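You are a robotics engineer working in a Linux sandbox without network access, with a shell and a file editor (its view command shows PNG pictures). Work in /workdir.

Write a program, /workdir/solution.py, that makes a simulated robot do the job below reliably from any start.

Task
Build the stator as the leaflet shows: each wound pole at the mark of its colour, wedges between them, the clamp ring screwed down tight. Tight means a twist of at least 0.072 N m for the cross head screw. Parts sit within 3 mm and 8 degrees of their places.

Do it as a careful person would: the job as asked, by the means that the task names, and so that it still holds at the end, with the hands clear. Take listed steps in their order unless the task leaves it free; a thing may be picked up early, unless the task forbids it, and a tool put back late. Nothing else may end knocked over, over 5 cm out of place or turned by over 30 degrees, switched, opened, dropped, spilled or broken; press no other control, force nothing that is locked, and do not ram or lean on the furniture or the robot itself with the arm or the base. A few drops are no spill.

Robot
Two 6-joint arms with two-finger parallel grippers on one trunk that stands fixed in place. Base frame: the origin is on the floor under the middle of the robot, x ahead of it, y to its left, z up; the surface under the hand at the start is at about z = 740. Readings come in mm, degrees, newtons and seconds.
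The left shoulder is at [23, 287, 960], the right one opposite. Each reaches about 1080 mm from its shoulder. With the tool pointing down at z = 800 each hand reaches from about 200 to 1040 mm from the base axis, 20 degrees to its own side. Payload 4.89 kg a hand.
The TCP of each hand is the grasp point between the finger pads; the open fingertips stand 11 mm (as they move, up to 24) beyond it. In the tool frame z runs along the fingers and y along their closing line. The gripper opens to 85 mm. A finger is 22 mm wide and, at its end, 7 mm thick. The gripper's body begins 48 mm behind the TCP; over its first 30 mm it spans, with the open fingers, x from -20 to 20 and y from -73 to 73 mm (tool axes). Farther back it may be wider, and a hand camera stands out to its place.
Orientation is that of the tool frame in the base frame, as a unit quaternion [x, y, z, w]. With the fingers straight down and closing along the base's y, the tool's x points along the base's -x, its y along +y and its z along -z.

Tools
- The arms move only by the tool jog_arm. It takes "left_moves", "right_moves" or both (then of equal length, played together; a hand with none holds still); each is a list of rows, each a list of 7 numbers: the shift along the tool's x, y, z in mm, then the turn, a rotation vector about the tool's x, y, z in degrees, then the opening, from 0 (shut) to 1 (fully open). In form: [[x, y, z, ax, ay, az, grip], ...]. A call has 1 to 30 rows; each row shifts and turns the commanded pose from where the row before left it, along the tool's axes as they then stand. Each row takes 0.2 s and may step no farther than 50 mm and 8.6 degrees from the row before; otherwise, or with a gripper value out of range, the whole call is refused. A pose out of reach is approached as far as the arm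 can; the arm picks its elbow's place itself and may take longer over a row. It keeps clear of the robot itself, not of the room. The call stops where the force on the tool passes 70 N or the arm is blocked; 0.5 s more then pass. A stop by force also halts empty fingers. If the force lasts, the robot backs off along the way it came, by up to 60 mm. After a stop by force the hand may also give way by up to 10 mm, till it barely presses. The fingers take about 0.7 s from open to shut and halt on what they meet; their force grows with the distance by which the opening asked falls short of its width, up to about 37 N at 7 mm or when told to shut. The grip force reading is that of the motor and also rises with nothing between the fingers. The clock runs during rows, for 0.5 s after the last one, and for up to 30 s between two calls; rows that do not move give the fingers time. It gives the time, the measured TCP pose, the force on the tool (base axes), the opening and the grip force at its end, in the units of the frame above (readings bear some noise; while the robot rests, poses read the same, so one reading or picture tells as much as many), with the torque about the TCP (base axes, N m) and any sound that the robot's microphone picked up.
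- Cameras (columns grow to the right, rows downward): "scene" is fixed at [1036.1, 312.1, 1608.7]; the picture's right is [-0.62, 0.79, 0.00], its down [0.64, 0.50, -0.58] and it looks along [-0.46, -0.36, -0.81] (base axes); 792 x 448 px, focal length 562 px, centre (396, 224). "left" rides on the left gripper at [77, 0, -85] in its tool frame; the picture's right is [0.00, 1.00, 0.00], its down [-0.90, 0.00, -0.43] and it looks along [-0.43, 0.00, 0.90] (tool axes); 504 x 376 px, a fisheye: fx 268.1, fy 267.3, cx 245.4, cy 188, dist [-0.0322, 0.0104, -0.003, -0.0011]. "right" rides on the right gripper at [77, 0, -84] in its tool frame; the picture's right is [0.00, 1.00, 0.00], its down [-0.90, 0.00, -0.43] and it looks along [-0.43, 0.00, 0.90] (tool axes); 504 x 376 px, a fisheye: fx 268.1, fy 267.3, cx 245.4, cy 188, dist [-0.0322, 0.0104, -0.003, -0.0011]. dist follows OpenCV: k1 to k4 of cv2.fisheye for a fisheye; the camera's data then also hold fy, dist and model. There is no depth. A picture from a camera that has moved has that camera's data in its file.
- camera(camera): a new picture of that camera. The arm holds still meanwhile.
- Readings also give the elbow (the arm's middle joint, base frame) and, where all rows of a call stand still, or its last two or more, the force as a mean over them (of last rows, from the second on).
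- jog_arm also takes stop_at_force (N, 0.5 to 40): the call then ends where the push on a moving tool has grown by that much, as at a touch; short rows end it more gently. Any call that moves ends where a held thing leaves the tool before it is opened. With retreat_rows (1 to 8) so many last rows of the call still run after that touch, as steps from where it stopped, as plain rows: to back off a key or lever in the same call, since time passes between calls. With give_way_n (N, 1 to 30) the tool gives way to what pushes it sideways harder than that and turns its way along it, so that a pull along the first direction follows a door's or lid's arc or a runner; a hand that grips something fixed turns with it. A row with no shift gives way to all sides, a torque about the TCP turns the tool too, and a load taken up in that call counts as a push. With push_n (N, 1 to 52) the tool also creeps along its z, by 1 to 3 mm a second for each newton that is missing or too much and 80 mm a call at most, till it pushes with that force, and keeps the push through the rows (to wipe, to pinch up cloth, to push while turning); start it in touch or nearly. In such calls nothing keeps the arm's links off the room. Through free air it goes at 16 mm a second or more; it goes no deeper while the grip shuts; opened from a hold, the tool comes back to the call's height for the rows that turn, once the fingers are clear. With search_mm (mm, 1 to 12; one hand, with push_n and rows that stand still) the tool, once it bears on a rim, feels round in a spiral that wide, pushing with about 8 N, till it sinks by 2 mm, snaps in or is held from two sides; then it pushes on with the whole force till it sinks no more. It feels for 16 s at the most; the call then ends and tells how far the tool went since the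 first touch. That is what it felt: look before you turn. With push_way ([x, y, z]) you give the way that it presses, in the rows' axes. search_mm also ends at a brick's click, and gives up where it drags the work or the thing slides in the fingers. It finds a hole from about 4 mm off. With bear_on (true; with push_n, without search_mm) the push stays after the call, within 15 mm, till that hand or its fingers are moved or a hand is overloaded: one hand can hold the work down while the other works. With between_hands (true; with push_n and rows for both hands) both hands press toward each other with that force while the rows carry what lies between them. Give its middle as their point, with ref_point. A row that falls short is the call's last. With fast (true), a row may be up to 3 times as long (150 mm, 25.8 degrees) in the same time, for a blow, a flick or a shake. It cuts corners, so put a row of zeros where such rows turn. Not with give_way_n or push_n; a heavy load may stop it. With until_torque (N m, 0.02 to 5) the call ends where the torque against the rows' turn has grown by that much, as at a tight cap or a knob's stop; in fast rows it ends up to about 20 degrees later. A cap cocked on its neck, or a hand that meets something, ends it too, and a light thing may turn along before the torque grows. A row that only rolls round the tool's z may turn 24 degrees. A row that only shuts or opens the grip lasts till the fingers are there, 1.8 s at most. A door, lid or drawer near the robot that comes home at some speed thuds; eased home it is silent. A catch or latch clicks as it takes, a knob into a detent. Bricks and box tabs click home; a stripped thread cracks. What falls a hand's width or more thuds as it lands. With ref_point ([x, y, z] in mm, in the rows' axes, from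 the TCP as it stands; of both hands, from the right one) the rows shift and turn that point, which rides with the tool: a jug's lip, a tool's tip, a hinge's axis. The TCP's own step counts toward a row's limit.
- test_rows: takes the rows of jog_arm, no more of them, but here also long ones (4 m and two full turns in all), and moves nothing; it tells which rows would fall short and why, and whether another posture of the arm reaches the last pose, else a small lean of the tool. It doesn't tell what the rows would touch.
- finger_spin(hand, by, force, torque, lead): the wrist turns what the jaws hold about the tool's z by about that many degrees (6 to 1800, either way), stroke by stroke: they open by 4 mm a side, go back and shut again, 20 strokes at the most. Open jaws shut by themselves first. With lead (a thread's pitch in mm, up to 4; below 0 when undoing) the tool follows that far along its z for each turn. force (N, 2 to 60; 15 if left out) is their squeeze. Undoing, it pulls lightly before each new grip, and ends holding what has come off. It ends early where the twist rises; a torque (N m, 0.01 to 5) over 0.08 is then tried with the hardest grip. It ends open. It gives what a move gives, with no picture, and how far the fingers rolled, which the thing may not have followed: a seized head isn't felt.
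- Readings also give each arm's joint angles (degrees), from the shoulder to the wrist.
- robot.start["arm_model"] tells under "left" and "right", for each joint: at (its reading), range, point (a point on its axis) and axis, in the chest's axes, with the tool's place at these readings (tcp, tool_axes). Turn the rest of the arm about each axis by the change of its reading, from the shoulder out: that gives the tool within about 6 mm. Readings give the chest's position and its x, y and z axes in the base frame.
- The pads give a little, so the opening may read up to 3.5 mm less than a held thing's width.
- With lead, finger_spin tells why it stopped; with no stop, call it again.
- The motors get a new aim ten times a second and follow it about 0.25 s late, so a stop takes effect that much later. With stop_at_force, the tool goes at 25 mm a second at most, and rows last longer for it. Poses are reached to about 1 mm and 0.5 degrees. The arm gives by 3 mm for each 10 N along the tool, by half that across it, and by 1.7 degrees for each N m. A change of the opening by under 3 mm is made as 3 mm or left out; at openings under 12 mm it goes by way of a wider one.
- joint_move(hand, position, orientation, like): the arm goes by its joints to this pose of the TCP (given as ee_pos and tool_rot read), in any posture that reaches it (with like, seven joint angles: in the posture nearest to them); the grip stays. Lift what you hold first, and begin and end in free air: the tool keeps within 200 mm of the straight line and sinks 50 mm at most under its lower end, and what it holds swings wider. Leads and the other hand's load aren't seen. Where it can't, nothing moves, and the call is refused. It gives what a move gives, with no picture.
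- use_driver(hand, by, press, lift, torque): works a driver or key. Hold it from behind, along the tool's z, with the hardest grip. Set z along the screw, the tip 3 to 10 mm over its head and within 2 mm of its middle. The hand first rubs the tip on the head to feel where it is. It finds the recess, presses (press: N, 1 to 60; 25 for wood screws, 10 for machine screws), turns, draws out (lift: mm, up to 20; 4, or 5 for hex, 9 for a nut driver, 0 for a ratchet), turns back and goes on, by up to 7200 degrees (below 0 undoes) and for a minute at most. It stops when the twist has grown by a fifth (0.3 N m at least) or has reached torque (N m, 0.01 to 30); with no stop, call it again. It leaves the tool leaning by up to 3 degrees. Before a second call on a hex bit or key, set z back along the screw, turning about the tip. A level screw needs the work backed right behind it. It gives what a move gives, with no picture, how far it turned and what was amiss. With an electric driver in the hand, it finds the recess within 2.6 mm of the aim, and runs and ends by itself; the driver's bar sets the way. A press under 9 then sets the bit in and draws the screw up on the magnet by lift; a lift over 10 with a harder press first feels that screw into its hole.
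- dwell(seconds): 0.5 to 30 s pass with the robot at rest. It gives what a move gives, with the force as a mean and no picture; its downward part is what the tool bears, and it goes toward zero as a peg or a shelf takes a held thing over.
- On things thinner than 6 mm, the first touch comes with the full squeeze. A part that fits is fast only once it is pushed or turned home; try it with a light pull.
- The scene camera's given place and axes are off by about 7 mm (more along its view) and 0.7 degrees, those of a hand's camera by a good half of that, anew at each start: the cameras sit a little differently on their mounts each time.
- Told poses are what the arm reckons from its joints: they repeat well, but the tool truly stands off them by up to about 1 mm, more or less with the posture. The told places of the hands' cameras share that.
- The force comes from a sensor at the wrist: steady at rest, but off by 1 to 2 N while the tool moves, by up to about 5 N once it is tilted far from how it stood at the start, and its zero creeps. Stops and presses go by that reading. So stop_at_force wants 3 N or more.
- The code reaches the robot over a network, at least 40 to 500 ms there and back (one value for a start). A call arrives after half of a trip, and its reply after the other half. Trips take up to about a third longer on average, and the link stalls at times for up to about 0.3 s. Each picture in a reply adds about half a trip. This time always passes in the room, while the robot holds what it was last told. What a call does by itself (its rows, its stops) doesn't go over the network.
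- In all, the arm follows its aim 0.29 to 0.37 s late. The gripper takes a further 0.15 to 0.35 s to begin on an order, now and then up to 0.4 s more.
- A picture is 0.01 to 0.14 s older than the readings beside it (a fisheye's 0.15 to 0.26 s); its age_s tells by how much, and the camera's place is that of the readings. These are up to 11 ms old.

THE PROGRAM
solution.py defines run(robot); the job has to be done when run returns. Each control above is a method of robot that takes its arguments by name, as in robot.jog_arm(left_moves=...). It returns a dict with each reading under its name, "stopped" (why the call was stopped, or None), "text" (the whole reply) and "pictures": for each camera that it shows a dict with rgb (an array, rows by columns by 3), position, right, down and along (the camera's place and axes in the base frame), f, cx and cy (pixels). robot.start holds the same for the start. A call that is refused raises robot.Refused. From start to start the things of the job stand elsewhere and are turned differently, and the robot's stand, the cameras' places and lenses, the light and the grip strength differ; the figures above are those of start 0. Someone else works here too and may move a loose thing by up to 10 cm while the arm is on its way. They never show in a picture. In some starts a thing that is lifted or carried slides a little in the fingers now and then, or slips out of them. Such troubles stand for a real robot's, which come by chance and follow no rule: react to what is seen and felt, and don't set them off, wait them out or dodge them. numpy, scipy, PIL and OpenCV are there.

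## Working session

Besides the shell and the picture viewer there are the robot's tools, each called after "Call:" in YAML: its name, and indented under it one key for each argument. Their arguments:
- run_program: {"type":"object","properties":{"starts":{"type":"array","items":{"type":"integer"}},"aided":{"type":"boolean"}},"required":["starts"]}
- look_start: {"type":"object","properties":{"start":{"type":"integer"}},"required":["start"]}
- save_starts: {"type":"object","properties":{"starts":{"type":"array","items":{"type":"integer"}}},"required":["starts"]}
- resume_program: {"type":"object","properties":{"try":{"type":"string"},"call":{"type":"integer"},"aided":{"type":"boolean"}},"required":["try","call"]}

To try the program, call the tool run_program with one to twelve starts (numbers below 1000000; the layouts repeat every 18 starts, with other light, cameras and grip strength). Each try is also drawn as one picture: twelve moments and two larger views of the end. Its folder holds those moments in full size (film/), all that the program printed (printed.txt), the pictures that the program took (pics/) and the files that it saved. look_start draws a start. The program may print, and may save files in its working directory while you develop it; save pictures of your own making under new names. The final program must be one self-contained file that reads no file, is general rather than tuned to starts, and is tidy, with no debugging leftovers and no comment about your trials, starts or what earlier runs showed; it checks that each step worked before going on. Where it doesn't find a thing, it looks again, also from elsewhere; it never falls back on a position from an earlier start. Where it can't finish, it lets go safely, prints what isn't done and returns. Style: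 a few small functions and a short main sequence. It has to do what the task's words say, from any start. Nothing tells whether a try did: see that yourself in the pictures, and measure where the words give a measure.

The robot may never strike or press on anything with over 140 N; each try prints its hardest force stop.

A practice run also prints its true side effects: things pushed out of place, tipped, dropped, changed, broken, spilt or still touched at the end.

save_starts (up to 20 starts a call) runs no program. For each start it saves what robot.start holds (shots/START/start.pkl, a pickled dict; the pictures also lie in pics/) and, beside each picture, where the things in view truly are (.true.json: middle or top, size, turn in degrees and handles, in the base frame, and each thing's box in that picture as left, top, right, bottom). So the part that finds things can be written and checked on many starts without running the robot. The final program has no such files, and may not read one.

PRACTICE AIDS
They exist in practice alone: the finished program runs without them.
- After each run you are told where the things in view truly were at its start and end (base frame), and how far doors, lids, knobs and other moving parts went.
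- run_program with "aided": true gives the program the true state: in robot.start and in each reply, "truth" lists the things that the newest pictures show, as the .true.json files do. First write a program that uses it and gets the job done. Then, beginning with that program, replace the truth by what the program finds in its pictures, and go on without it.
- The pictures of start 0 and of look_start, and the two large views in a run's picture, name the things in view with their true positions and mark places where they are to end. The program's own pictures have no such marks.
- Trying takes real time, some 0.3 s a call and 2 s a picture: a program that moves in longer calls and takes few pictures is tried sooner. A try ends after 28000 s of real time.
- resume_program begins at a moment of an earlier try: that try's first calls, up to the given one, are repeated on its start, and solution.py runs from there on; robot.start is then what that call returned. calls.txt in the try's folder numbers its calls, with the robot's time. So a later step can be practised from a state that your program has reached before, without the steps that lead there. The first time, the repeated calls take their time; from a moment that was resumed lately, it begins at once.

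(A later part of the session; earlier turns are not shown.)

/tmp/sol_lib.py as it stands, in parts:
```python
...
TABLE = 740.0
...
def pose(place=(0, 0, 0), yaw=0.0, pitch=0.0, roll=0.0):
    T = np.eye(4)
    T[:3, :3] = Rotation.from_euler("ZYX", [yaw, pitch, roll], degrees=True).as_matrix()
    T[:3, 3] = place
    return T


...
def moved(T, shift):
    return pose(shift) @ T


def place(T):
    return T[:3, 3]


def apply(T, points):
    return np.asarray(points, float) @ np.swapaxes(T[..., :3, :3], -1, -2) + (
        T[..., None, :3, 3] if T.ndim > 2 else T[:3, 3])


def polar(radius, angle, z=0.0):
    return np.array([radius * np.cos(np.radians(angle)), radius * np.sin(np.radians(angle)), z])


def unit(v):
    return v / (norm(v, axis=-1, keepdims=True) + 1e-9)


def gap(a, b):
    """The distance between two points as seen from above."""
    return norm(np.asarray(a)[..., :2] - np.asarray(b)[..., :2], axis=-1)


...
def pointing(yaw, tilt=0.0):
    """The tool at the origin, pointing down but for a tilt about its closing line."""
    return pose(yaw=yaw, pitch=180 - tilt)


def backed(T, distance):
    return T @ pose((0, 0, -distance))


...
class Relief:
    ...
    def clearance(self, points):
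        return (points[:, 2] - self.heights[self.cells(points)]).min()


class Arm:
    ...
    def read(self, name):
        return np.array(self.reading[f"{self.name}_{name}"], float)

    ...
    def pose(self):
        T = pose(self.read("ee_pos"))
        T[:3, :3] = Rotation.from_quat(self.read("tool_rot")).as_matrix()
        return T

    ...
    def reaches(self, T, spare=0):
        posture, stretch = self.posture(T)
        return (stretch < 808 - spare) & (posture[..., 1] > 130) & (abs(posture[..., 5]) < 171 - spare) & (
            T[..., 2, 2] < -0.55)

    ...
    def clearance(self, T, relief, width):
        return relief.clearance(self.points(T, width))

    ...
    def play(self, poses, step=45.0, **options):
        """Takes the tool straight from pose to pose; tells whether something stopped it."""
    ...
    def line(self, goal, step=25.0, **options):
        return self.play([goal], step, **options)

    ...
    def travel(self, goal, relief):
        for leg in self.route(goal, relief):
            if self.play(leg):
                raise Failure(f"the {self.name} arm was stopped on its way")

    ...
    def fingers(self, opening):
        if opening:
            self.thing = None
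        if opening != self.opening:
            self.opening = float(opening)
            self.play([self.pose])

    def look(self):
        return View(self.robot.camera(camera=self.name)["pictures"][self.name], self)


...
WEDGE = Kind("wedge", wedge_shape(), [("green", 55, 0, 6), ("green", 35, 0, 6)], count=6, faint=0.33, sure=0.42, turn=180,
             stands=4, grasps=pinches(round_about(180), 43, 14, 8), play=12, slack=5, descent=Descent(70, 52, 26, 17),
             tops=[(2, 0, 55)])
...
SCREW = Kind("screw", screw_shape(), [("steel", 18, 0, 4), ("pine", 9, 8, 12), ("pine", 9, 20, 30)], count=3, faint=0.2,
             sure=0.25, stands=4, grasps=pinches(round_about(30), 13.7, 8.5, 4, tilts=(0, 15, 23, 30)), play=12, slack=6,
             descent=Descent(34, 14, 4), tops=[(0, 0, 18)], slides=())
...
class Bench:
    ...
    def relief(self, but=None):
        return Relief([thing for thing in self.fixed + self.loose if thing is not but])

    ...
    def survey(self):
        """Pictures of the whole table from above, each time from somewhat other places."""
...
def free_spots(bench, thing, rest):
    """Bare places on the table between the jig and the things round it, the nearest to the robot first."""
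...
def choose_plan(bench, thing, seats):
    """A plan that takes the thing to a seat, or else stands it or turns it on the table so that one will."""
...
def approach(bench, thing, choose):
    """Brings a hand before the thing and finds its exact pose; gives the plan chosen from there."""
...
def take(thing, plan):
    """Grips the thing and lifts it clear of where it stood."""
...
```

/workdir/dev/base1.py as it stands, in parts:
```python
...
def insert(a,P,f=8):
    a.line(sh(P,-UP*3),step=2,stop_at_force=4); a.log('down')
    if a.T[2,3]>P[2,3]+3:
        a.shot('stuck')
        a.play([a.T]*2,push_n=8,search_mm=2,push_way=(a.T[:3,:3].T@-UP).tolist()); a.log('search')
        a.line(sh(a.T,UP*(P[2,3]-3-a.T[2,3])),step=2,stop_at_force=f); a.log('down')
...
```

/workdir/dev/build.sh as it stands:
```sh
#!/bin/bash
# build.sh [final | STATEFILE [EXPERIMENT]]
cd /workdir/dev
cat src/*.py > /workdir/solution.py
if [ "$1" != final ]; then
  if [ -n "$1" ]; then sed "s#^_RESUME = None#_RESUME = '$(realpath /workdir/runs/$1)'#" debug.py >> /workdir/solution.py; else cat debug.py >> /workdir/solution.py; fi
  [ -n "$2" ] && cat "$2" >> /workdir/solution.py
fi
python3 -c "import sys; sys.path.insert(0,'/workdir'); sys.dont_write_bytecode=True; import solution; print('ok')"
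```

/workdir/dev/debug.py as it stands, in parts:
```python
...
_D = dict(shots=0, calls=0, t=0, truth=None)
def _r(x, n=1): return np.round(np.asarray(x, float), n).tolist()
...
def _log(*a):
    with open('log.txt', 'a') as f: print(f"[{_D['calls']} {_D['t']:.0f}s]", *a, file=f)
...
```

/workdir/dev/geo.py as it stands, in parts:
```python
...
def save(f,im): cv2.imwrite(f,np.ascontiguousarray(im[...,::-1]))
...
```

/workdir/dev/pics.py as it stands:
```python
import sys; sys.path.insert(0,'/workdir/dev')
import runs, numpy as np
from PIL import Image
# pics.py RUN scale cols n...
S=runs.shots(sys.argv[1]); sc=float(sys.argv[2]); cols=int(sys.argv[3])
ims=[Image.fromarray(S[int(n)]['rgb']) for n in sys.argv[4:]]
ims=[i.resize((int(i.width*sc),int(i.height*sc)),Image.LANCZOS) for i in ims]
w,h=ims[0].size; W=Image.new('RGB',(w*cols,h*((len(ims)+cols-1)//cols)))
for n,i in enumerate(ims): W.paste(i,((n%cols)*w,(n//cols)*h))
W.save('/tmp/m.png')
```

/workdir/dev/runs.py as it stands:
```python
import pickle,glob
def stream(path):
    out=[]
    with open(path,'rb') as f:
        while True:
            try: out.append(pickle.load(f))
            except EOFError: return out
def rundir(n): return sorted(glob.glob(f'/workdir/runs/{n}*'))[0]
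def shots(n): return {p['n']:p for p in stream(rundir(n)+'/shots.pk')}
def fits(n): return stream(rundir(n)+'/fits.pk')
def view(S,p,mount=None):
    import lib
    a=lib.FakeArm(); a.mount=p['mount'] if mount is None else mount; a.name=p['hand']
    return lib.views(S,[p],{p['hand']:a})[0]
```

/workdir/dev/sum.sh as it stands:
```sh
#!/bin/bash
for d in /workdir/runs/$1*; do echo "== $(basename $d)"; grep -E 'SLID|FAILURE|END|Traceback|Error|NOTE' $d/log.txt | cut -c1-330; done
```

View /tmp/m.png

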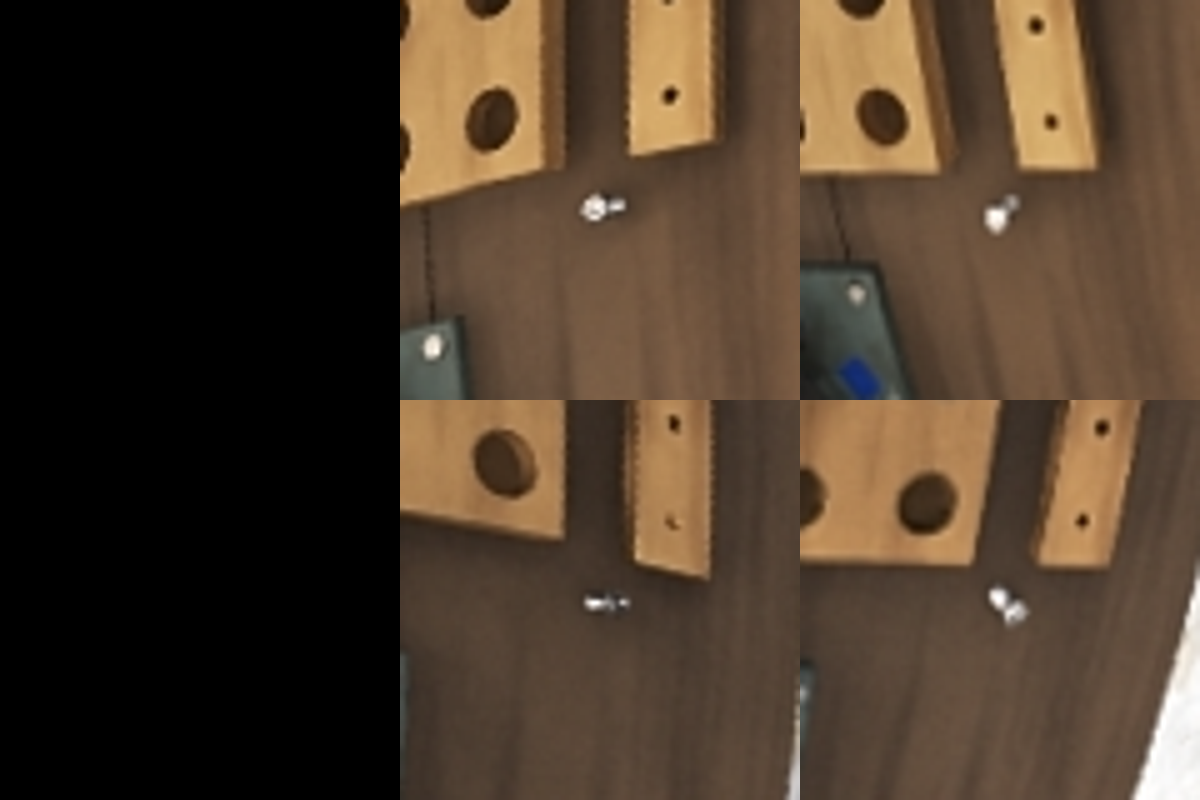

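```bash
cd /workdir; for d in runs/018* runs/019* runs/027* runs/028* runs/031*; do grep -H "SLID" $d/log.txt | sed 's/runs\///; s/\/log.txt//' | cut -c1-170; done
```

```text
027_start13:[62 116s] SLID red pole set_in/travel tool [-2.5, -29.4, 80.2] base [12.3, 27.0, -80.1] tilt 0 -> 0 at [687.0, 7.0, 768.0] w 0.0
027_start13:[77 143s] SLID red pole set_in/lower tool [1.5, -0.7, 2.6] base [0.7, -1.5, -2.6] tilt 0 -> 0 at [703.0, -115.0, 778.0] w 12.1
027_start14:[129 288s] SLID yellow pole set_in/travel tool [1.6, -0.6, 80.6] base [-1.4, -0.2, -80.6] tilt 0 -> 0 at [893.0, -161.0, 768.0] w 0.0
027_start14:[198 446s] SLID blue pole set_in/travel tool [2.2, 0.1, 1.5] base [-0.5, 0.1, -2.6] tilt 0 -> 1 at [625.0, -314.0, 795.0] w 12.0
027_start14:[356 767s] SLID clamp ring set_in/travel tool [-1.6, -0.3, 3.7] base [0.3, -0.9, -4.0] tilt 0 -> 3 at [711.0, -173.0, 829.0] w 13.2
027_start15:[413 759s] SLID blue pole bring/set_in tool [1.2, -0.9, -2.2] base [1.0, -0.5, 2.4] tilt 0 -> 13 at [633.0, -127.0, 841.0] w 12.0
027_start6:[223 502s] SLID blue pole set_in/lower tool [-1.4, 0.7, 3.7] base [-0.7, -0.0, -3.9] tilt 1 -> 1 at [828.0, -110.0, 809.0] w 11.9
027_start9:[180 370s] SLID blue pole set_in/travel tool [-0.1, -0.7, 4.4] base [1.2, -0.6, -4.2] tilt 0 -> 3 at [829.0, -113.0, 846.0] w 11.9
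027_start9:[361 724s] SLID wedge set_in/travel tool [-0.4, -0.8, 2.7] base [0.7, -0.6, -2.7] tilt 1 -> 0 at [842.0, -53.0, 845.0] w 13.9
027_start9:[386 769s] SLID wedge bring/set_in tool [0.2, 1.1, 2.4] base [1.1, 0.2, -2.4] tilt 0 -> 0 at [822.0, -92.0, 831.0] w 13.9
027_start9:[426 841s] SLID wedge set_in/travel tool [0.1, -0.8, 2.7] base [0.1, -1.0, -2.6] tilt 1 -> 0 at [886.0, -51.0, 844.0] w 13.9
028_start13:[73 152s] SLID red pole set_in/jog tool [-0.1, -0.0, 2.7] base [0.1, 0.1, -2.7] tilt 1 -> 1 at [617.0, -113.0, 819.0] w 12.1
028_start13:[188 359s] SLID red pole travel/jog tool [-0.3, 0.0, 2.5] base [-0.0, 0.2, -2.5] tilt 1 -> 0 at [703.0, -114.0, 847.0] w 12.1
028_start13:[276 508s] SLID blue pole travel/jog tool [-6.5, -61.5, 63.6] base [78.6, -27.0, -31.0] tilt 1 -> 0 at [719.0, 73.0, 768.0] w 0.0
028_start14:[131 318s] SLID yellow pole travel/jog tool [0.5, -0.4, 3.1] base [0.6, 0.0, -3.1] tilt 1 -> 0 at [689.0, -201.0, 846.0] w 12.0
028_start14:[208 484s] SLID blue pole travel/jog tool [29.5, 29.0, 30.4] base [12.7, 27.2, -41.6] tilt 0 -> 90 at [911.0, -205.0, 757.0] w 0.0
028_start14:[253 596s] SLID blue pole travel/jog tool [-0.3, -0.9, 2.7] base [0.7, -0.7, -2.7] tilt 1 -> 0 at [691.0, -127.0, 847.0] w 12.0
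028_start14:[390 844s] SLID wedge travel/jog tool [0.6, 0.0, 2.7] base [0.3, -0.6, -2.7] tilt 0 -> 0 at [749.0, -142.0, 845.0] w 14.0
028_start6:[185 445s] SLID yellow pole lower/jog tool [1.7, 0.1, 2.7] base [-0.6, -0.8, -3.0] tilt 0 -> 0 at [901.0, -112.0, 778.0] w 11.9
028_start6:[203 478s] SLID blue pole travel/jog tool [65.9, 32.8, 87.1] base [-64.7, -14.7, -92.8] tilt 2 -> 90 at [712.0, 101.0, 756.0] w 0.0
028_start6:[515 1123s] SLID clamp ring travel/jog tool [2.1, -0.2, 4.5] base [0.1, -1.3, -4.8] tilt 1 -> 4 at [861.0, -83.0, 828.0] w 13.0
028_start9:[207 419s] SLID yellow pole travel/jog tool [1.3, 0.8, 2.9] base [1.2, 0.9, -2.9] tilt 1 -> 1 at [824.0, -62.0, 846.0] w 11.9
028_start9:[247 486s] SLID blue pole travel/jog tool [54.1, 16.9, 87.5] base [-47.5, -1.3, -92.8] tilt 0 -> 90 at [773.0, 19.0, 756.0] w 0.0
028_start9:[505 940s] SLID clamp ring travel/jog tool [-0.2, -0.3, 3.2] base [0.5, -0.6, -3.1] tilt 3 -> 5 at [940.0, -288.0, 827.0] w 13.3
031_start1023:[220 412s] SLID wedge travel/jog tool [0.0, 0.8, 2.7] base [-0.0, 0.8, -2.7] tilt 0 -> 0 at [661.0, -209.0, 844.0] w 14.0
031_start1023:[339 594s] SLID wedge lower/jog tool [-0.6, -0.4, 2.8] base [0.6, -0.4, -2.8] tilt 1 -> 0 at [661.0, -121.0, 793.0] w 14.0
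031_start1023:[423 710s] SLID screw travel/jog tool [52.5, 48.6, 79.3] base [-63.9, 33.8, -78.6] tilt 1 -> 0 at [540.0, -1.0, 749.0] w 0.0grep: runs/018_start0/log.txt: No such file or directory
grep: runs/018_start1/log.txt: No such file or directory
grep: runs/018_start10/log.txt: No such file or directory
grep: runs/018_start11/log.txt: No such file or directory
grep: runs/018_start2/log.txt: No such file or directory
grep: runs/018_start3/log.txt: No such file or directory
grep: runs/018_start4/log.txt: No such file or directory
grep: runs/018_start5/log.txt: No such file or directory
grep: runs/018_start6/log.txt: No such file or directory
grep: runs/018_start7/log.txt: No such file or directory
grep: runs/018_start8/log.txt: No such file or directory
grep: runs/018_start9/log.txt: No such file or directory
grep: runs/019_start12/log.txt: No such file or directory
grep: runs/019_start13/log.txt: No such file or directory
grep: runs/019_start14/log.txt: No such file or directory
grep: runs/019_start15/log.txt: No such file or directory
grep: runs/019_start16/log.txt: No such file or directory
grep: runs/019_start17/log.txt: No such file or directory
```

```bash
cd /workdir; grep -h STATE runs/031_start1023/log.txt | head -20 | tr '\n' ' '; echo; grep -h STATE runs/031_start1019/log.txt | tr '\n' ' '; ls /tmp/*.py; cat /tmp/exp*.py | head -80; cat dev/sub.py
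```

```text
[36 62s] STATE disc [61 132s] STATE red pole [81 163s] STATE red pole [101 196s] STATE yellow pole [121 228s] STATE yellow pole [146 272s] STATE blue pole [171 320s] STATE blue pole [187 343s] STATE blue pole [210 395s] STATE wedge [233 430s] STATE wedge [256 463s] STATE wedge [276 494s] STATE wedge [306 537s] STATE wedge [326 571s] STATE wedge [346 606s] STATE clamp ring [366 633s] STATE screw [390 666s] STATE screw [413 697s] STATE screw [439 734s] STATE screw [460 772s] STATE screw 
[36 63s] STATE disc [66 142s] STATE red pole [91 182s] STATE red pole [116 229s] STATE yellow pole [138 272s] STATE yellow pole [159 307s] STATE blue pole [182 344s] STATE blue pole [204 379s] STATE wedge [227 420s] STATE wedge [247 454s] STATE wedge [272 499s] STATE wedge [295 534s] STATE wedge [319 574s] STATE wedge [343 609s] STATE clamp ring [363 637s] STATE screw [396 681s] STATE screw [418 719s] STATE screw [438 748s] STATE driver /tmp/a1.py
/tmp/a10.py
/tmp/a11.py
/tmp/a12.py
/tmp/a13.py
/tmp/a14.py
/tmp/a15.py
/tmp/a2.py
/tmp/a3.py
/tmp/a4.py
/tmp/a5.py
/tmp/a6.py
/tmp/a7.py
/tmp/a8.py
/tmp/a9.py
/tmp/b1.py
/tmp/b10.py
/tmp/b11.py
/tmp/b12.py
/tmp/b2.py
/tmp/b3.py
/tmp/b4.py
/tmp/b5.py
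/tmp/b6.py
/tmp/b7.py
/tmp/b8.py
/tmp/b9.py
/tmp/c1.py
/tmp/c2.py
/tmp/c3.py
/tmp/c4.py
/tmp/c5.py
/tmp/c6.py
/tmp/col.py
/tmp/d1.py
/tmp/d2.py
/tmp/e.py
/tmp/e0.py
/tmp/e1.py
/tmp/e2.py
/tmp/e3.py
/tmp/e4.py
/tmp/e5.py
/tmp/e6.py
/tmp/e7.py
/tmp/e8.py
/tmp/exp1.py
/tmp/m.py
/tmp/o.py
/tmp/skip.py
/tmp/sol_lib.py
/tmp/t.py
/tmp/t1.py
/tmp/t2.py
/tmp/t3.py
/tmp/t4.py
/tmp/t5.py
/tmp/t5m.py
/tmp/t6.py
/tmp/t7.py

_drops = [(0.35, 0), (0.55, 20), (0.2, -40), (0.45, 50)]
_drive = drive_screw
def drive_screw(bench, arm, screw):
    if not _drops: raise SystemExit
    f, side = _drops.pop(0); way = screw.head - place(bench.stand.pose); way[2] = 0
    arm.line(moved(arm.pose, f * way + side * np.cross(UP, unit(way))))
    _log('EXP drop'); arm.fingers(60); arm.play([arm.pose] * 5)
    raise Failure('dropped on purpose')
def sub(f,a,b):
    import glob
    p=glob.glob('/workdir/dev/src/'+f+'*')[0] if f[0].isdigit() else '/workdir/dev/'+f
    s=open(p).read(); assert s.count(a)==1,(f,a,s.count(a)); open(p,'w').write(s.replace(a,b))
def between(f,a,b,new):
    """replace from the start of a up to (not including) b; b None = to the end"""
    import glob
    p=glob.glob('/workdir/dev/src/'+f+'*')[0] if f[0].isdigit() else '/workdir/dev/'+f
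    s=open(p).read(); assert s.count(a)==1,(f,a,s.count(a)); i=s.index(a); j=len(s) if b is None else s.index(b,i+1)
    open(p,'w').write(s[:i]+new+s[j:])
```

```bash
cd /workdir; cat > /tmp/exp2.py <<'E'

_rng = np.random.default_rng(int(_D.get('seed', 1)))
def install(bench, kind, seats):
    if kind not in (WEDGE, SCREW): return
    for thing in [t for t in bench.loose if t.kind is kind]:
        goals = sum([[bench.jig @ T for T in seat] for seat in seats], [])
        plan = approach(bench, thing, lambda: choose_plan(bench, thing, goals)); arm = plan.arm
        take(thing, plan)
        spots = [s for s in free_spots(bench, thing, np.eye(4)) if all(gap(s, o) > 75 for o in _D.setdefault('used', [])) and gap(s, arm.base) < 850]
        spot = spots[_rng.integers(min(len(spots), 12))]; _D['used'].append(spot)
        way = polar(1, _rng.uniform(0, 360)); h = _rng.uniform(55, 95); v = _rng.uniform(10, 42)
        at = moved(arm.pose, np.r_[spot[:2] - 1.5 * v * way[:2], TABLE + h] - place(arm.pose @ arm.held))
        arm.travel(at, bench.relief(but=thing))
        arm.thing = None; arm.opening = 30.0
        arm.line(moved(arm.pose, 3.9 * v * way), v)
        arm.play([arm.pose] * 5)
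        arm.look()
        t = min([t for t in _D['truth'] if kind.name in t['name']], key=lambda t: gap(t['centre'], spot))
        _log('EXP drop', kind.name, round(h), round(v), _r(spot), t)
        thing.pose = pose(np.r_[t['centre'][:2], TABLE]); _D.setdefault('drops', []).append(t)
def tighten_screws(bench):
    for k in range(3): bench.survey()
    arm = bench.arms[1]
    for t in _D['drops']:
        for tilt in (0, 45):
            for _ in range(20):
                T = backed(moved(pointing(_rng.uniform(-180, 180), tilt * _rng.choice([1, -1])), np.r_[t['centre'][:2], TABLE + 22]), 50)
                if arm.reaches(T, 3) and arm.clearance(T, bench.relief(), 25) > 2: break
            else: continue
            arm.fingers(25); arm.travel(T, bench.relief()); arm.look()
E
dev/build.sh 031_start1023/state210.pkl /tmp/exp2.py
```

```text
ok
```

Call:
resume_program:
  try: "031_start1023"
  call: 210
  aided: true

```text
start 1023: the program crashed; ended at 427 s after 23 calls; force stops 0; side effects: st wedge is still touched; picture: runs/032_start1023/film.png
truly, at the start (base frame, mm): insulating disc middle [833.0, -225.0, 749.0], turned 164.0 degrees; red wound pole middle [817.0, -115.0, 768.0], turned -18.0 degrees; yellow wound pole middle [873.0, -123.0, 768.0], turned -105.0 degrees; blue wound pole middle [949.0, -128.0, 768.0], turned -137.0 degrees; red wound pole middle [806.0, -33.0, 768.0], turned -67.0 degrees; yellow wound pole middle [844.0, 37.0, 768.0], turned -20.0 degrees; blue wound pole middle [994.0, -58.0, 768.0], turned -92.0 degrees; slot wedge middle [500.0, -44.0, 771.0], turned -90.0 degrees; slot wedge middle [450.0, -44.0, 771.0], turned -90.0 degrees; slot wedge middle [400.0, -44.0, 771.0], turned -90.0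 degrees; slot wedge middle [500.0, -94.0, 771.0], turned -90.0 degrees; slot wedge middle [450.0, -94.0, 771.0], turned -90.0 degrees; slot wedge middle [400.0, -94.0, 771.0], turned -90.0 degrees; clamp ring middle [452.0, -231.0, 745.0], turned -161.0 degrees; cross head screw middle [506.0, 25.0, 753.0], turned -180.0 degrees; cross head screw middle [470.0, 25.0, 753.0], turned -180.0 degrees
truly, at the end (base frame, mm): insulating disc middle [660.0, -165.0, 757.0], turned 164.0 degrees; red wound pole middle [702.0, -165.0, 778.0], turned 0.0 degrees; yellow wound pole middle [639.0, -201.0, 778.0], turned -120.0 degrees; blue wound pole middle [681.0, -201.0, 778.0], turned -60.0 degrees; red wound pole middle [619.0, -165.0, 778.0], turned 180.0 degrees; yellow wound pole middle [682.0, -128.0, 778.0], turned 60.0 degrees; blue wound pole middle [638.0, -128.0, 778.0], turned 120.0 degrees; slot wedge middle [500.0, -44.0, 771.0], turned -90.0 degrees; slot wedge middle [450.0, -44.0, 797.0], turned -89.0 degrees; slot wedge middle [400.0, -44.0, 771.0], turned -90.0 degrees; slot wedge middle [500.0, -94.0, 771.0], turned -90.0 degrees; slot wedge middle [562.0, 9.0, 767.0], turned -88.0 degrees; slot wedge middle [400.0, -94.0, 771.0], turned -90.0 degrees; clamp ring middle [452.0, -231.0, 745.0], turned -161.0 degrees; cross head screw middle [506.0, 25.0, 753.0], turned -180.0 degrees; cross head screw middle [470.0, 25.0, 753.0], turned -180.0 degrees
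Traceback (most recent call last):
  File "solution.py", line 1495, in run
    try: _run(_Robot(robot))
         ~~~~^^^^^^^^^^^^^^^
  File "solution.py", line 1363, in run
    install(bench, kind, seats)
    ~~~~~~~^^^^^^^^^^^^^^^^^^^^
  File "solution.py", line 1507, in install
    spot = spots[_rng.integers(min(len(spots), 12))]; _D['used'].append(spot)
                 ~~~~~~~~~~~~~^^^^^^^^^^^^^^^^^^^^^
  File "numpy/random/_generator.pyx", line 677, in numpy.random._generator.Generator.integers
  File "numpy/random/_bounded_integers.pyx", line 1334, in numpy.random._bounded_integers._rand_int64
ValueError: high <= 0
```

```bash
cd /workdir; python3 - <<'E'
s=open('/tmp/exp2.py').read()
a=s.index("        spots = [s for"); b=s.index("        way = polar")
s=s[:a]+"        spot = apply(bench.jig, _SPOTS.pop(0) + (0,))\n"+s[b:]
s=s.replace("def install(","_SPOTS = [(250, 160), (170, 150), (60, 160), (240, 60), (150, 50), (160, -60), (320, 110), (-30, 150), (-150, -80)]\ndef install(")
open('/tmp/exp2.py','w').write(s)
E
grep -h "CAL" runs/031_start1023/log.txt | tail -1; grep EXP runs/032*/log.txt; dev/build.sh 031_start1023/state210.pkl /tmp/exp2.py
```

```text
[36 62s] CAL [659.0, -165.2, 740.0] -0.11 {'left': [-3.34, -7.02, 0.49, -1.45, 0.77, -0.3], 'right': [0.2, -3.11, 1.24, -0.28, 0.39, -0.1]}
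[224 415s] EXP drop wedge 93 15 [559.3, 8.2, 740.0] {'name': 'slot wedge', 'centre': [562.0, 9.0, 767.0], 'size': [14.0, 21.0, 55.0], 'yaw': -88.0, 'tilt': 0, 'foot_top_z': [740.0, 795.0]}
ok
```

Call:
resume_program:
  try: "031_start1023"
  call: 210
  aided: true

```text
start 1023: the program ran to its end; ended at 420 s after 14 calls; force stops 0; side effects: none; picture: runs/033_start1023/film.png
truly, at the start (base frame, mm): insulating disc middle [833.0, -225.0, 749.0], turned 164.0 degrees; red wound pole middle [817.0, -115.0, 768.0], turned -18.0 degrees; yellow wound pole middle [873.0, -123.0, 768.0], turned -105.0 degrees; blue wound pole middle [949.0, -128.0, 768.0], turned -137.0 degrees; red wound pole middle [806.0, -33.0, 768.0], turned -67.0 degrees; yellow wound pole middle [844.0, 37.0, 768.0], turned -20.0 degrees; blue wound pole middle [994.0, -58.0, 768.0], turned -92.0 degrees; slot wedge middle [500.0, -44.0, 771.0], turned -90.0 degrees; slot wedge middle [450.0, -44.0, 771.0], turned -90.0 degrees; slot wedge middle [400.0, -44.0, 771.0], turned -90.0 degrees; slot wedge middle [500.0, -94.0, 771.0], turned -90.0 degrees; slot wedge middle [450.0, -94.0, 771.0], turned -90.0 degrees; slot wedge middle [400.0, -94.0, 771.0], turned -90.0 degrees; clamp ring middle [452.0, -231.0, 745.0], turned -161.0 degrees; cross head screw middle [506.0, 25.0, 753.0], turned -180.0 degrees; cross head screw middle [470.0, 25.0, 753.0], turned -180.0 degrees
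truly, at the end (base frame, mm): insulating disc middle [660.0, -165.0, 757.0], turned 164.0 degrees; red wound pole middle [702.0, -165.0, 778.0], turned 0.0 degrees; yellow wound pole middle [639.0, -201.0, 778.0], turned -120.0 degrees; blue wound pole middle [681.0, -201.0, 778.0], turned -60.0 degrees; red wound pole middle [619.0, -165.0, 778.0], turned 180.0 degrees; yellow wound pole middle [682.0, -128.0, 778.0], turned 60.0 degrees; blue wound pole middle [638.0, -128.0, 778.0], turned 120.0 degrees; slot wedge middle [500.0, -44.0, 771.0], turned -90.0 degrees; slot wedge middle [450.0, -44.0, 771.0], turned -90.0 degrees; slot wedge middle [400.0, -44.0, 771.0], turned -90.0 degrees; slot wedge middle [500.0, -94.0, 771.0], turned -90.0 degrees; slot wedge middle [449.0, -95.0, 771.0], turned -89.0 degrees; slot wedge middle [400.0, -94.0, 771.0], turned -90.0 degrees; clamp ring middle [452.0, -231.0, 745.0], turned -161.0 degrees
Stopped, as the right arm has no clear way. Not done: wedge (6 to put in), clamp ring (1 to put in), screw (3 to put in), screw (3 to tighten).
```

```bash
cd /workdir; grep -E "EXP|FAIL|Error" runs/033*/log.txt
```

```text
[218 408s] FAILURE the right arm has no clear way
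```

```bash
cd /workdir; python3 - <<'E'
s=open('/tmp/exp2.py').read()
s=s.replace("[(250, 160), (170, 150), (60, 160), (240, 60), (150, 50), (160, -60), (320, 110), (-30, 150), (-150, -80)]","[(210, 30), (140, 110), (190, -70), (60, 170), (135, 10), (-30, 150), (125, -70), (20, 120), (-90, 170)]")
s=s.replace("        arm.travel(at, bench.relief(but=thing))\n","        while not arm.reaches(at, 0): at = moved(at, 10 * unit((arm.base - place(at)) * (1, 1, 0)))\n        arm.travel(at, bench.relief(but=thing))\n")
open('/tmp/exp2.py','w').write(s)
E
dev/build.sh 031_start1023/state210.pkl /tmp/exp2.py
```

```text
ok
```

Call:
resume_program:
  try: "031_start1023"
  call: 210
  aided: true

```text
start 1023: the program ran to its end; ended at 714 s after 220 calls; force stops 0; side effects: none; picture: runs/034_start1023/film.png
truly, at the start (base frame, mm): insulating disc middle [833.0, -225.0, 749.0], turned 164.0 degrees; red wound pole middle [817.0, -115.0, 768.0], turned -18.0 degrees; yellow wound pole middle [873.0, -123.0, 768.0], turned -105.0 degrees; blue wound pole middle [949.0, -128.0, 768.0], turned -137.0 degrees; red wound pole middle [806.0, -33.0, 768.0], turned -67.0 degrees; yellow wound pole middle [844.0, 37.0, 768.0], turned -20.0 degrees; blue wound pole middle [994.0, -58.0, 768.0], turned -92.0 degrees; slot wedge middle [500.0, -44.0, 771.0], turned -90.0 degrees; slot wedge middle [450.0, -44.0, 771.0], turned -90.0 degrees; slot wedge middle [400.0, -44.0, 771.0], turned -90.0 degrees; slot wedge middle [500.0, -94.0, 771.0], turned -90.0 degrees; slot wedge middle [450.0, -94.0, 771.0], turned -90.0 degrees; slot wedge middle [400.0, -94.0, 771.0], turned -90.0 degrees; clamp ring middle [452.0, -231.0, 745.0], turned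 -161.0 degrees; cross head screw middle [506.0, 25.0, 753.0], turned -180.0 degrees; cross head screw middle [470.0, 25.0, 753.0], turned -180.0 degrees
truly, at the end (base frame, mm): insulating disc middle [660.0, -165.0, 757.0], turned 164.0 degrees; red wound pole middle [702.0, -165.0, 778.0], turned 0.0 degrees; yellow wound pole middle [639.0, -201.0, 778.0], turned -120.0 degrees; blue wound pole middle [681.0, -201.0, 778.0], turned -60.0 degrees; red wound pole middle [619.0, -165.0, 778.0], turned 180.0 degrees; yellow wound pole middle [682.0, -128.0, 778.0], turned 60.0 degrees; blue wound pole middle [638.0, -128.0, 778.0], turned 120.0 degrees; slot wedge middle [862.0, -198.0, 745.0], turned -14.0 degrees; slot wedge middle [742.0, -11.0, 745.0], turned 166.0 degrees; slot wedge middle [797.0, -158.0, 767.0], turned -89.0 degrees; slot wedge middle [720.0, 4.0, 767.0], turned -93.0 degrees; slot wedge middle [892.0, -186.0, 747.0], turned -4.0 degrees; slot wedge middle [645.0, -20.0, 767.0], turned -92.0 degrees; clamp ring middle [452.0, -231.0, 745.0], turned -161.0 degrees; cross head screw middle [772.0, -256.0, 743.0], turned -163.0 degrees
The stator is built and its screws are tight.
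```

```bash
cd /workdir; grep -E "EXP|FAIL|Error" runs/034*/log.txt
```

```text
[225 417s] EXP drop wedge 93 15 [869.1, -135.6, 740.0] {'name': 'slot wedge', 'centre': [892.0, -186.0, 747.0], 'size': [14.0, 21.0, 55.0], 'yaw': 97.0, 'tilt': 90, 'foot_top_z': [740.0, 754.0]}
[241 438s] EXP drop wedge 67 24 [799.2, -55.5, 740.0] {'name': 'slot wedge', 'centre': [742.0, -11.0, 745.0], 'size': [14.0, 21.0, 55.0], 'yaw': 166.0, 'tilt': 90, 'foot_top_z': [733.0, 758.0]}
[254 457s] EXP drop wedge 71 28 [848.9, -235.6, 740.0] {'name': 'slot wedge', 'centre': [862.0, -198.0, 745.0], 'size': [14.0, 21.0, 55.0], 'yaw': -14.0, 'tilt': 90, 'foot_top_z': [733.0, 758.0]}
[269 476s] EXP drop wedge 85 27 [719.3, 4.7, 740.0] {'name': 'slot wedge', 'centre': [720.0, 4.0, 767.0], 'size': [14.0, 21.0, 55.0], 'yaw': -93.0, 'tilt': 0, 'foot_top_z': [740.0, 795.0]}
[282 496s] EXP drop wedge 87 20 [794.0, -155.5, 740.0] {'name': 'slot wedge', 'centre': [797.0, -158.0, 767.0], 'size': [14.0, 21.0, 55.0], 'yaw': -89.0, 'tilt': 0, 'foot_top_z': [740.0, 795.0]}
[295 514s] EXP drop wedge 60 23 [629.3, -15.1, 740.0] {'name': 'slot wedge', 'centre': [645.0, -20.0, 767.0], 'size': [14.0, 21.0, 55.0], 'yaw': -92.0, 'tilt': 0, 'foot_top_z': [740.0, 795.0]}
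[309 531s] EXP drop screw 65 34 [783.9, -235.4, 740.0] {'name': 'cross head screw', 'centre': [772.0, -256.0, 743.0], 'size': [9.0, 9.0, 18.0], 'yaw': -163.0, 'tilt': 80, 'foot_top_z': [736.0, 751.0]}
[323 550s] EXP drop screw 74 41 [679.2, -45.2, 740.0] {'name': 'cross head screw', 'centre': [470.0, 25.0, 753.0], 'size': [9.0, 9.0, 18.0], 'yaw': -180.0, 'tilt': 0, 'foot_top_z': [744.0, 762.0]}
[339 568s] EXP drop screw 84 27 [569.3, 5.0, 740.0] {'name': 'cross head screw', 'centre': [560.0, 9.0, 743.0], 'size': [9.0, 9.0, 18.0], 'yaw': -131.0, 'tilt': 80, 'foot_top_z': [736.0, 751.0]}
```

```bash
cd /workdir; python3 - <<'E'
import sys; sys.path.insert(0,'dev')
import runs
S=runs.shots('034')
for n,p in S.items(): print(n,p['tag'],p['hand'],p['T'][:3,3].round(), [(t['centre'],t['tilt']) for t in p['truth'] if 'screw' in t['name']])
E
```

```text
29 install/approach right [445. -93. 862.] [([506.0, 25.0, 753.0], 0), ([470.0, 25.0, 753.0], 0)]
30 run/install right [ 834. -137.  901.] [([945.0, -227.0, 848.0], 87)]
31 install/approach right [446. -43. 862.] [([506.0, 25.0, 753.0], 0), ([470.0, 25.0, 753.0], 0)]
32 run/install right [852. -73. 875.] [([945.0, -227.0, 848.0], 87), ([1146.0, -65.0, 753.0], 0)]
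33 install/approach right [498. -43. 862.] [([506.0, 25.0, 753.0], 0), ([470.0, 25.0, 753.0], 0)]
34 run/install right [ 880. -294.  878.] [([945.0, -227.0, 848.0], 87)]
35 install/approach right [496. -94. 862.] [([506.0, 25.0, 753.0], 0), ([470.0, 25.0, 753.0], 0)]
36 run/install right [783.  17. 894.] [([945.0, -227.0, 848.0], 87)]
37 install/approach right [395. -44. 862.] [([470.0, 25.0, 753.0], 0), ([434.0, 25.0, 753.0], 0)]
38 run/install right [ 771. -114.  895.] [([506.0, 25.0, 753.0], 0), ([945.0, -227.0, 848.0], 87)]
39 install/approach right [398. -94. 861.] [([506.0, 25.0, 753.0], 0), ([470.0, 25.0, 753.0], 0)]
40 run/install right [578.   0. 869.] [([506.0, 25.0, 753.0], 0), ([470.0, 25.0, 753.0], 0)]
41 install/approach right [504.  26. 833.] [([506.0, 25.0, 753.0], 0), ([470.0, 25.0, 753.0], 0)]
42 run/install right [ 808. -157.  844.] [([772.0, -256.0, 743.0], 80), ([945.0, -227.0, 848.0], 87)]
43 install/approach right [430.  28. 831.] [([434.0, 25.0, 753.0], 0)]
44 run/install right [661.  53. 853.] [([772.0, -256.0, 743.0], 80), ([470.0, 25.0, 753.0], 0)]
45 install/approach right [469.  24. 832.] [([470.0, 25.0, 753.0], 0)]
46 install/approach right [470.  25. 832.] [([470.0, 25.0, 753.0], 0), ([675.0, -20.0, 743.0], 80)]
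47 run/install right [634. -10. 862.] [([772.0, -256.0, 743.0], 80), ([560.0, 9.0, 743.0], 80)]
48 tighten_screws/survey left [ 800.  239. 1080.] [([772.0, -256.0, 743.0], 80), ([560.0, 9.0, 743.0], 80)]
49 tighten_screws/survey left [ 650.  241. 1079.] [([772.0, -256.0, 743.0], 80), ([560.0, 9.0, 743.0], 80)]
50 tighten_screws/survey left [ 430.  240. 1080.] [([772.0, -256.0, 743.0], 80), ([560.0, 9.0, 743.0], 80)]
51 tighten_screws/survey right [ 800. -240. 1080.] [([772.0, -256.0, 743.0], 80), ([560.0, 9.0, 743.0], 80)]
52 tighten_screws/survey right [ 650. -241. 1080.] [([560.0, 9.0, 743.0], 80)]
53 tighten_screws/survey right [ 430. -240. 1080.] []
54 tighten_screws/survey left [ 870.  100. 1080.] [([772.0, -256.0, 743.0], 80), ([675.0, -20.0, 743.0], 80)]
55 tighten_screws/survey left [ 720.  101. 1079.] [([560.0, 9.0, 743.0], 80), ([675.0, -20.0, 743.0], 80)]
56 tighten_screws/survey left [ 500.   99. 1081.] []
57 tighten_screws/survey right [ 871. -103. 1076.] [([772.0, -256.0, 743.0], 80), ([675.0, -20.0, 743.0], 80)]
58 tighten_screws/survey right [ 720. -101. 1078.] [([560.0, 9.0, 743.0], 80), ([675.0, -20.0, 743.0], 80)]
59 tighten_screws/survey right [ 500. -100. 1082.] []
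60 tighten_screws/survey left [ 851.  170. 1081.] [([772.0, -256.0, 743.0], 80), ([675.0, -20.0, 743.0], 80)]
61 tighten_screws/survey left [ 699.  170. 1080.] [([772.0, -256.0, 743.0], 80), ([560.0, 9.0, 743.0], 80)]
62 tighten_screws/survey left [ 481.  170. 1081.] []
63 tighten_screws/survey right [ 851. -171. 1082.] [([772.0, -256.0, 743.0], 80), ([675.0, -20.0, 743.0], 80)]
64 tighten_screws/survey right [ 701. -169. 1079.] [([560.0, 9.0, 743.0], 80), ([675.0, -20.0, 743.0], 80)]
65 tighten_screws/survey right [ 480. -169. 1080.] []
66 run/tighten_screws right [756. -42. 798.] [([560.0, 9.0, 743.0], 80), ([675.0, -20.0, 743.0], 80)]
67 run/tighten_screws right [ 862. -198.  813.] [([772.0, -256.0, 743.0], 80), ([945.0, -227.0, 848.0], 87)]
68 run/tighten_screws right [ 832. -181.  798.] [([772.0, -256.0, 743.0], 80), ([945.0, -227.0, 848.0], 87)]
69 run/tighten_screws right [685.   0. 797.] [([772.0, -256.0, 743.0], 80), ([675.0, -20.0, 743.0], 80)]
70 run/tighten_screws right [ 797. -159.  811.] [([772.0, -256.0, 743.0], 80), ([560.0, 9.0, 743.0], 80)]
71 run/tighten_screws right [616. -41. 796.] [([560.0, 9.0, 743.0], 80), ([675.0, -20.0, 743.0], 80)]
72 run/tighten_screws right [ 772. -256.  812.] [([772.0, -256.0, 743.0], 80), ([945.0, -227.0, 848.0], 87)]
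73 run/tighten_screws right [ 779. -220.  798.] [([945.0, -227.0, 848.0], 87)]
74 run/tighten_screws right [470.  26. 812.] [([560.0, 9.0, 743.0], 80), ([675.0, -20.0, 743.0], 80)]
75 run/tighten_screws right [497.   1. 797.] [([560.0, 9.0, 743.0], 80)]
76 run/tighten_screws right [560.   9. 812.] [([560.0, 9.0, 743.0], 80), ([675.0, -20.0, 743.0], 80)]
77 run/tighten_screws right [543.  41. 798.] [([560.0, 9.0, 743.0], 80), ([675.0, -20.0, 743.0], 80)]
```

```bash
cd /workdir; python3 dev/pics.py 034 1.0 3 55 58 64 67 68 66 72 73 77
```

```text
(no output)
```

View /tmp/m.png

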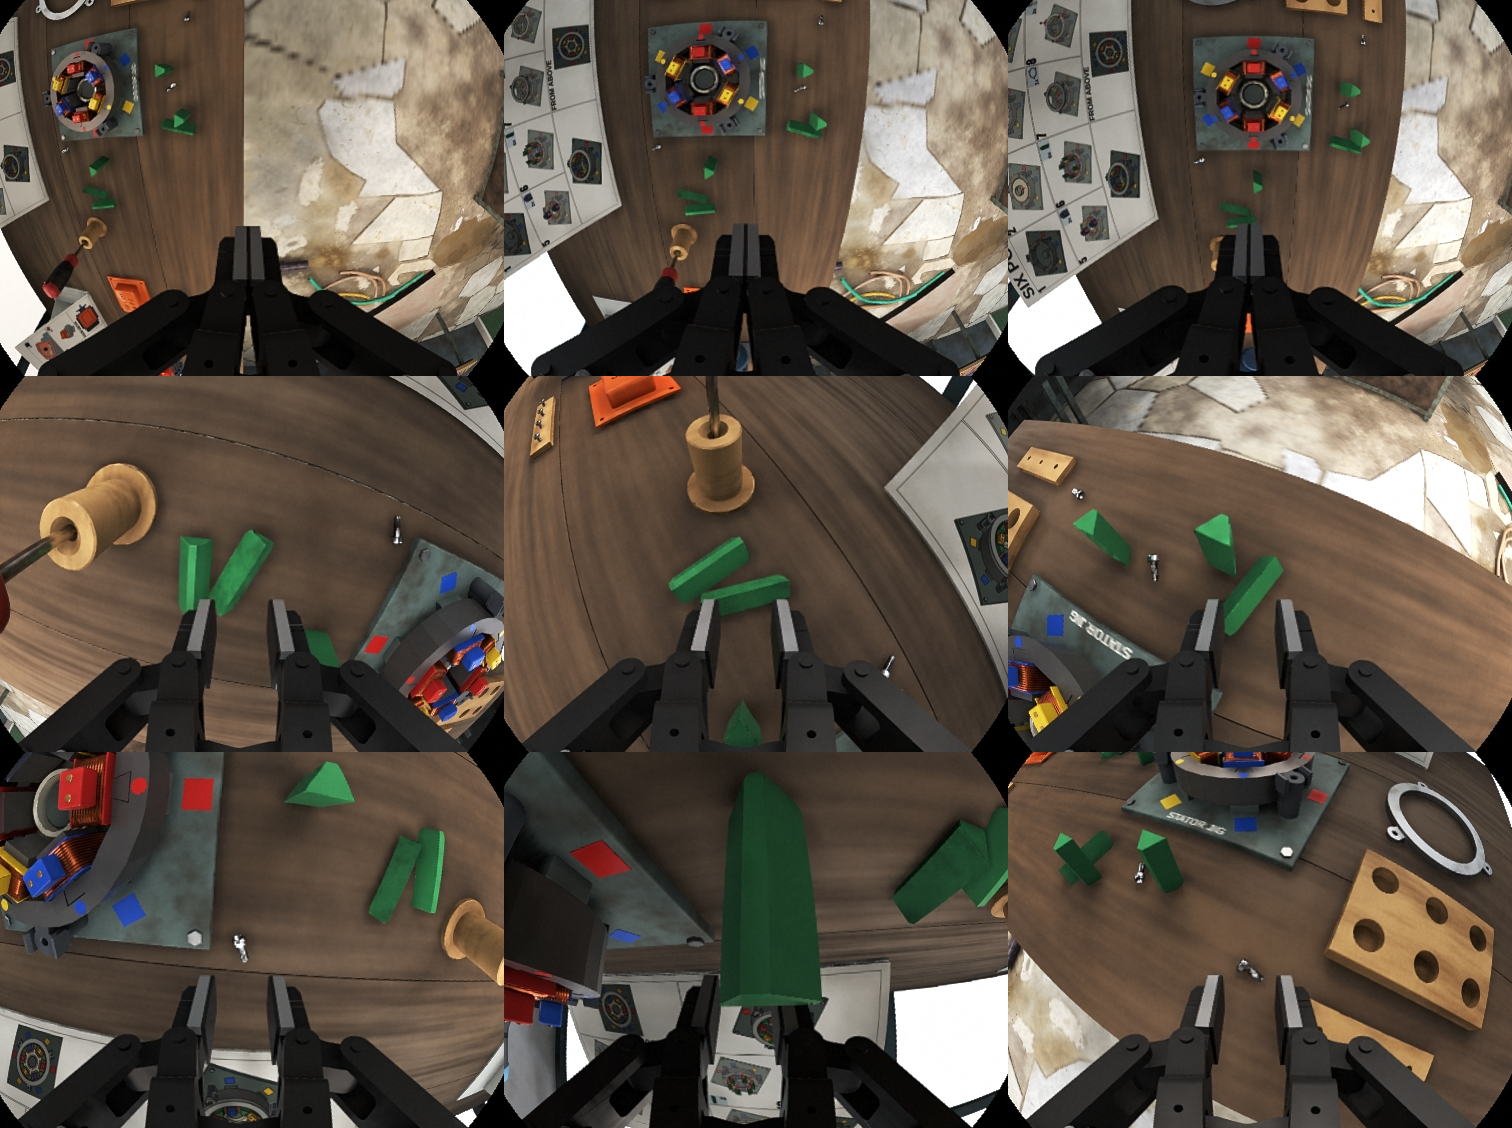

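```bash
cd /workdir; python3 - <<'E'
import sys; sys.path.insert(0,'dev')
import runs, numpy as np
from PIL import Image
S=runs.shots('034')
W=Image.new('RGB',(1500,1000))
for i,(n,c) in enumerate([(67,(222,195)),(68,(225,200)),(66,(230,190)),(72,(405,125)),(69,(250,188)),(73,(260,200))]):
    h=62 if n not in (69,73) else 125
    im=Image.fromarray(np.clip(S[n]['rgb']*1.6,0,255).astype('uint8')).crop((c[0]-h,c[1]-h,c[0]+h,c[1]+h)).resize((500,500),Image.BICUBIC); W.paste(im,(i%3*500,i//3*500))
W.save('/tmp/m.png')
E
```

```text
(no output)
```

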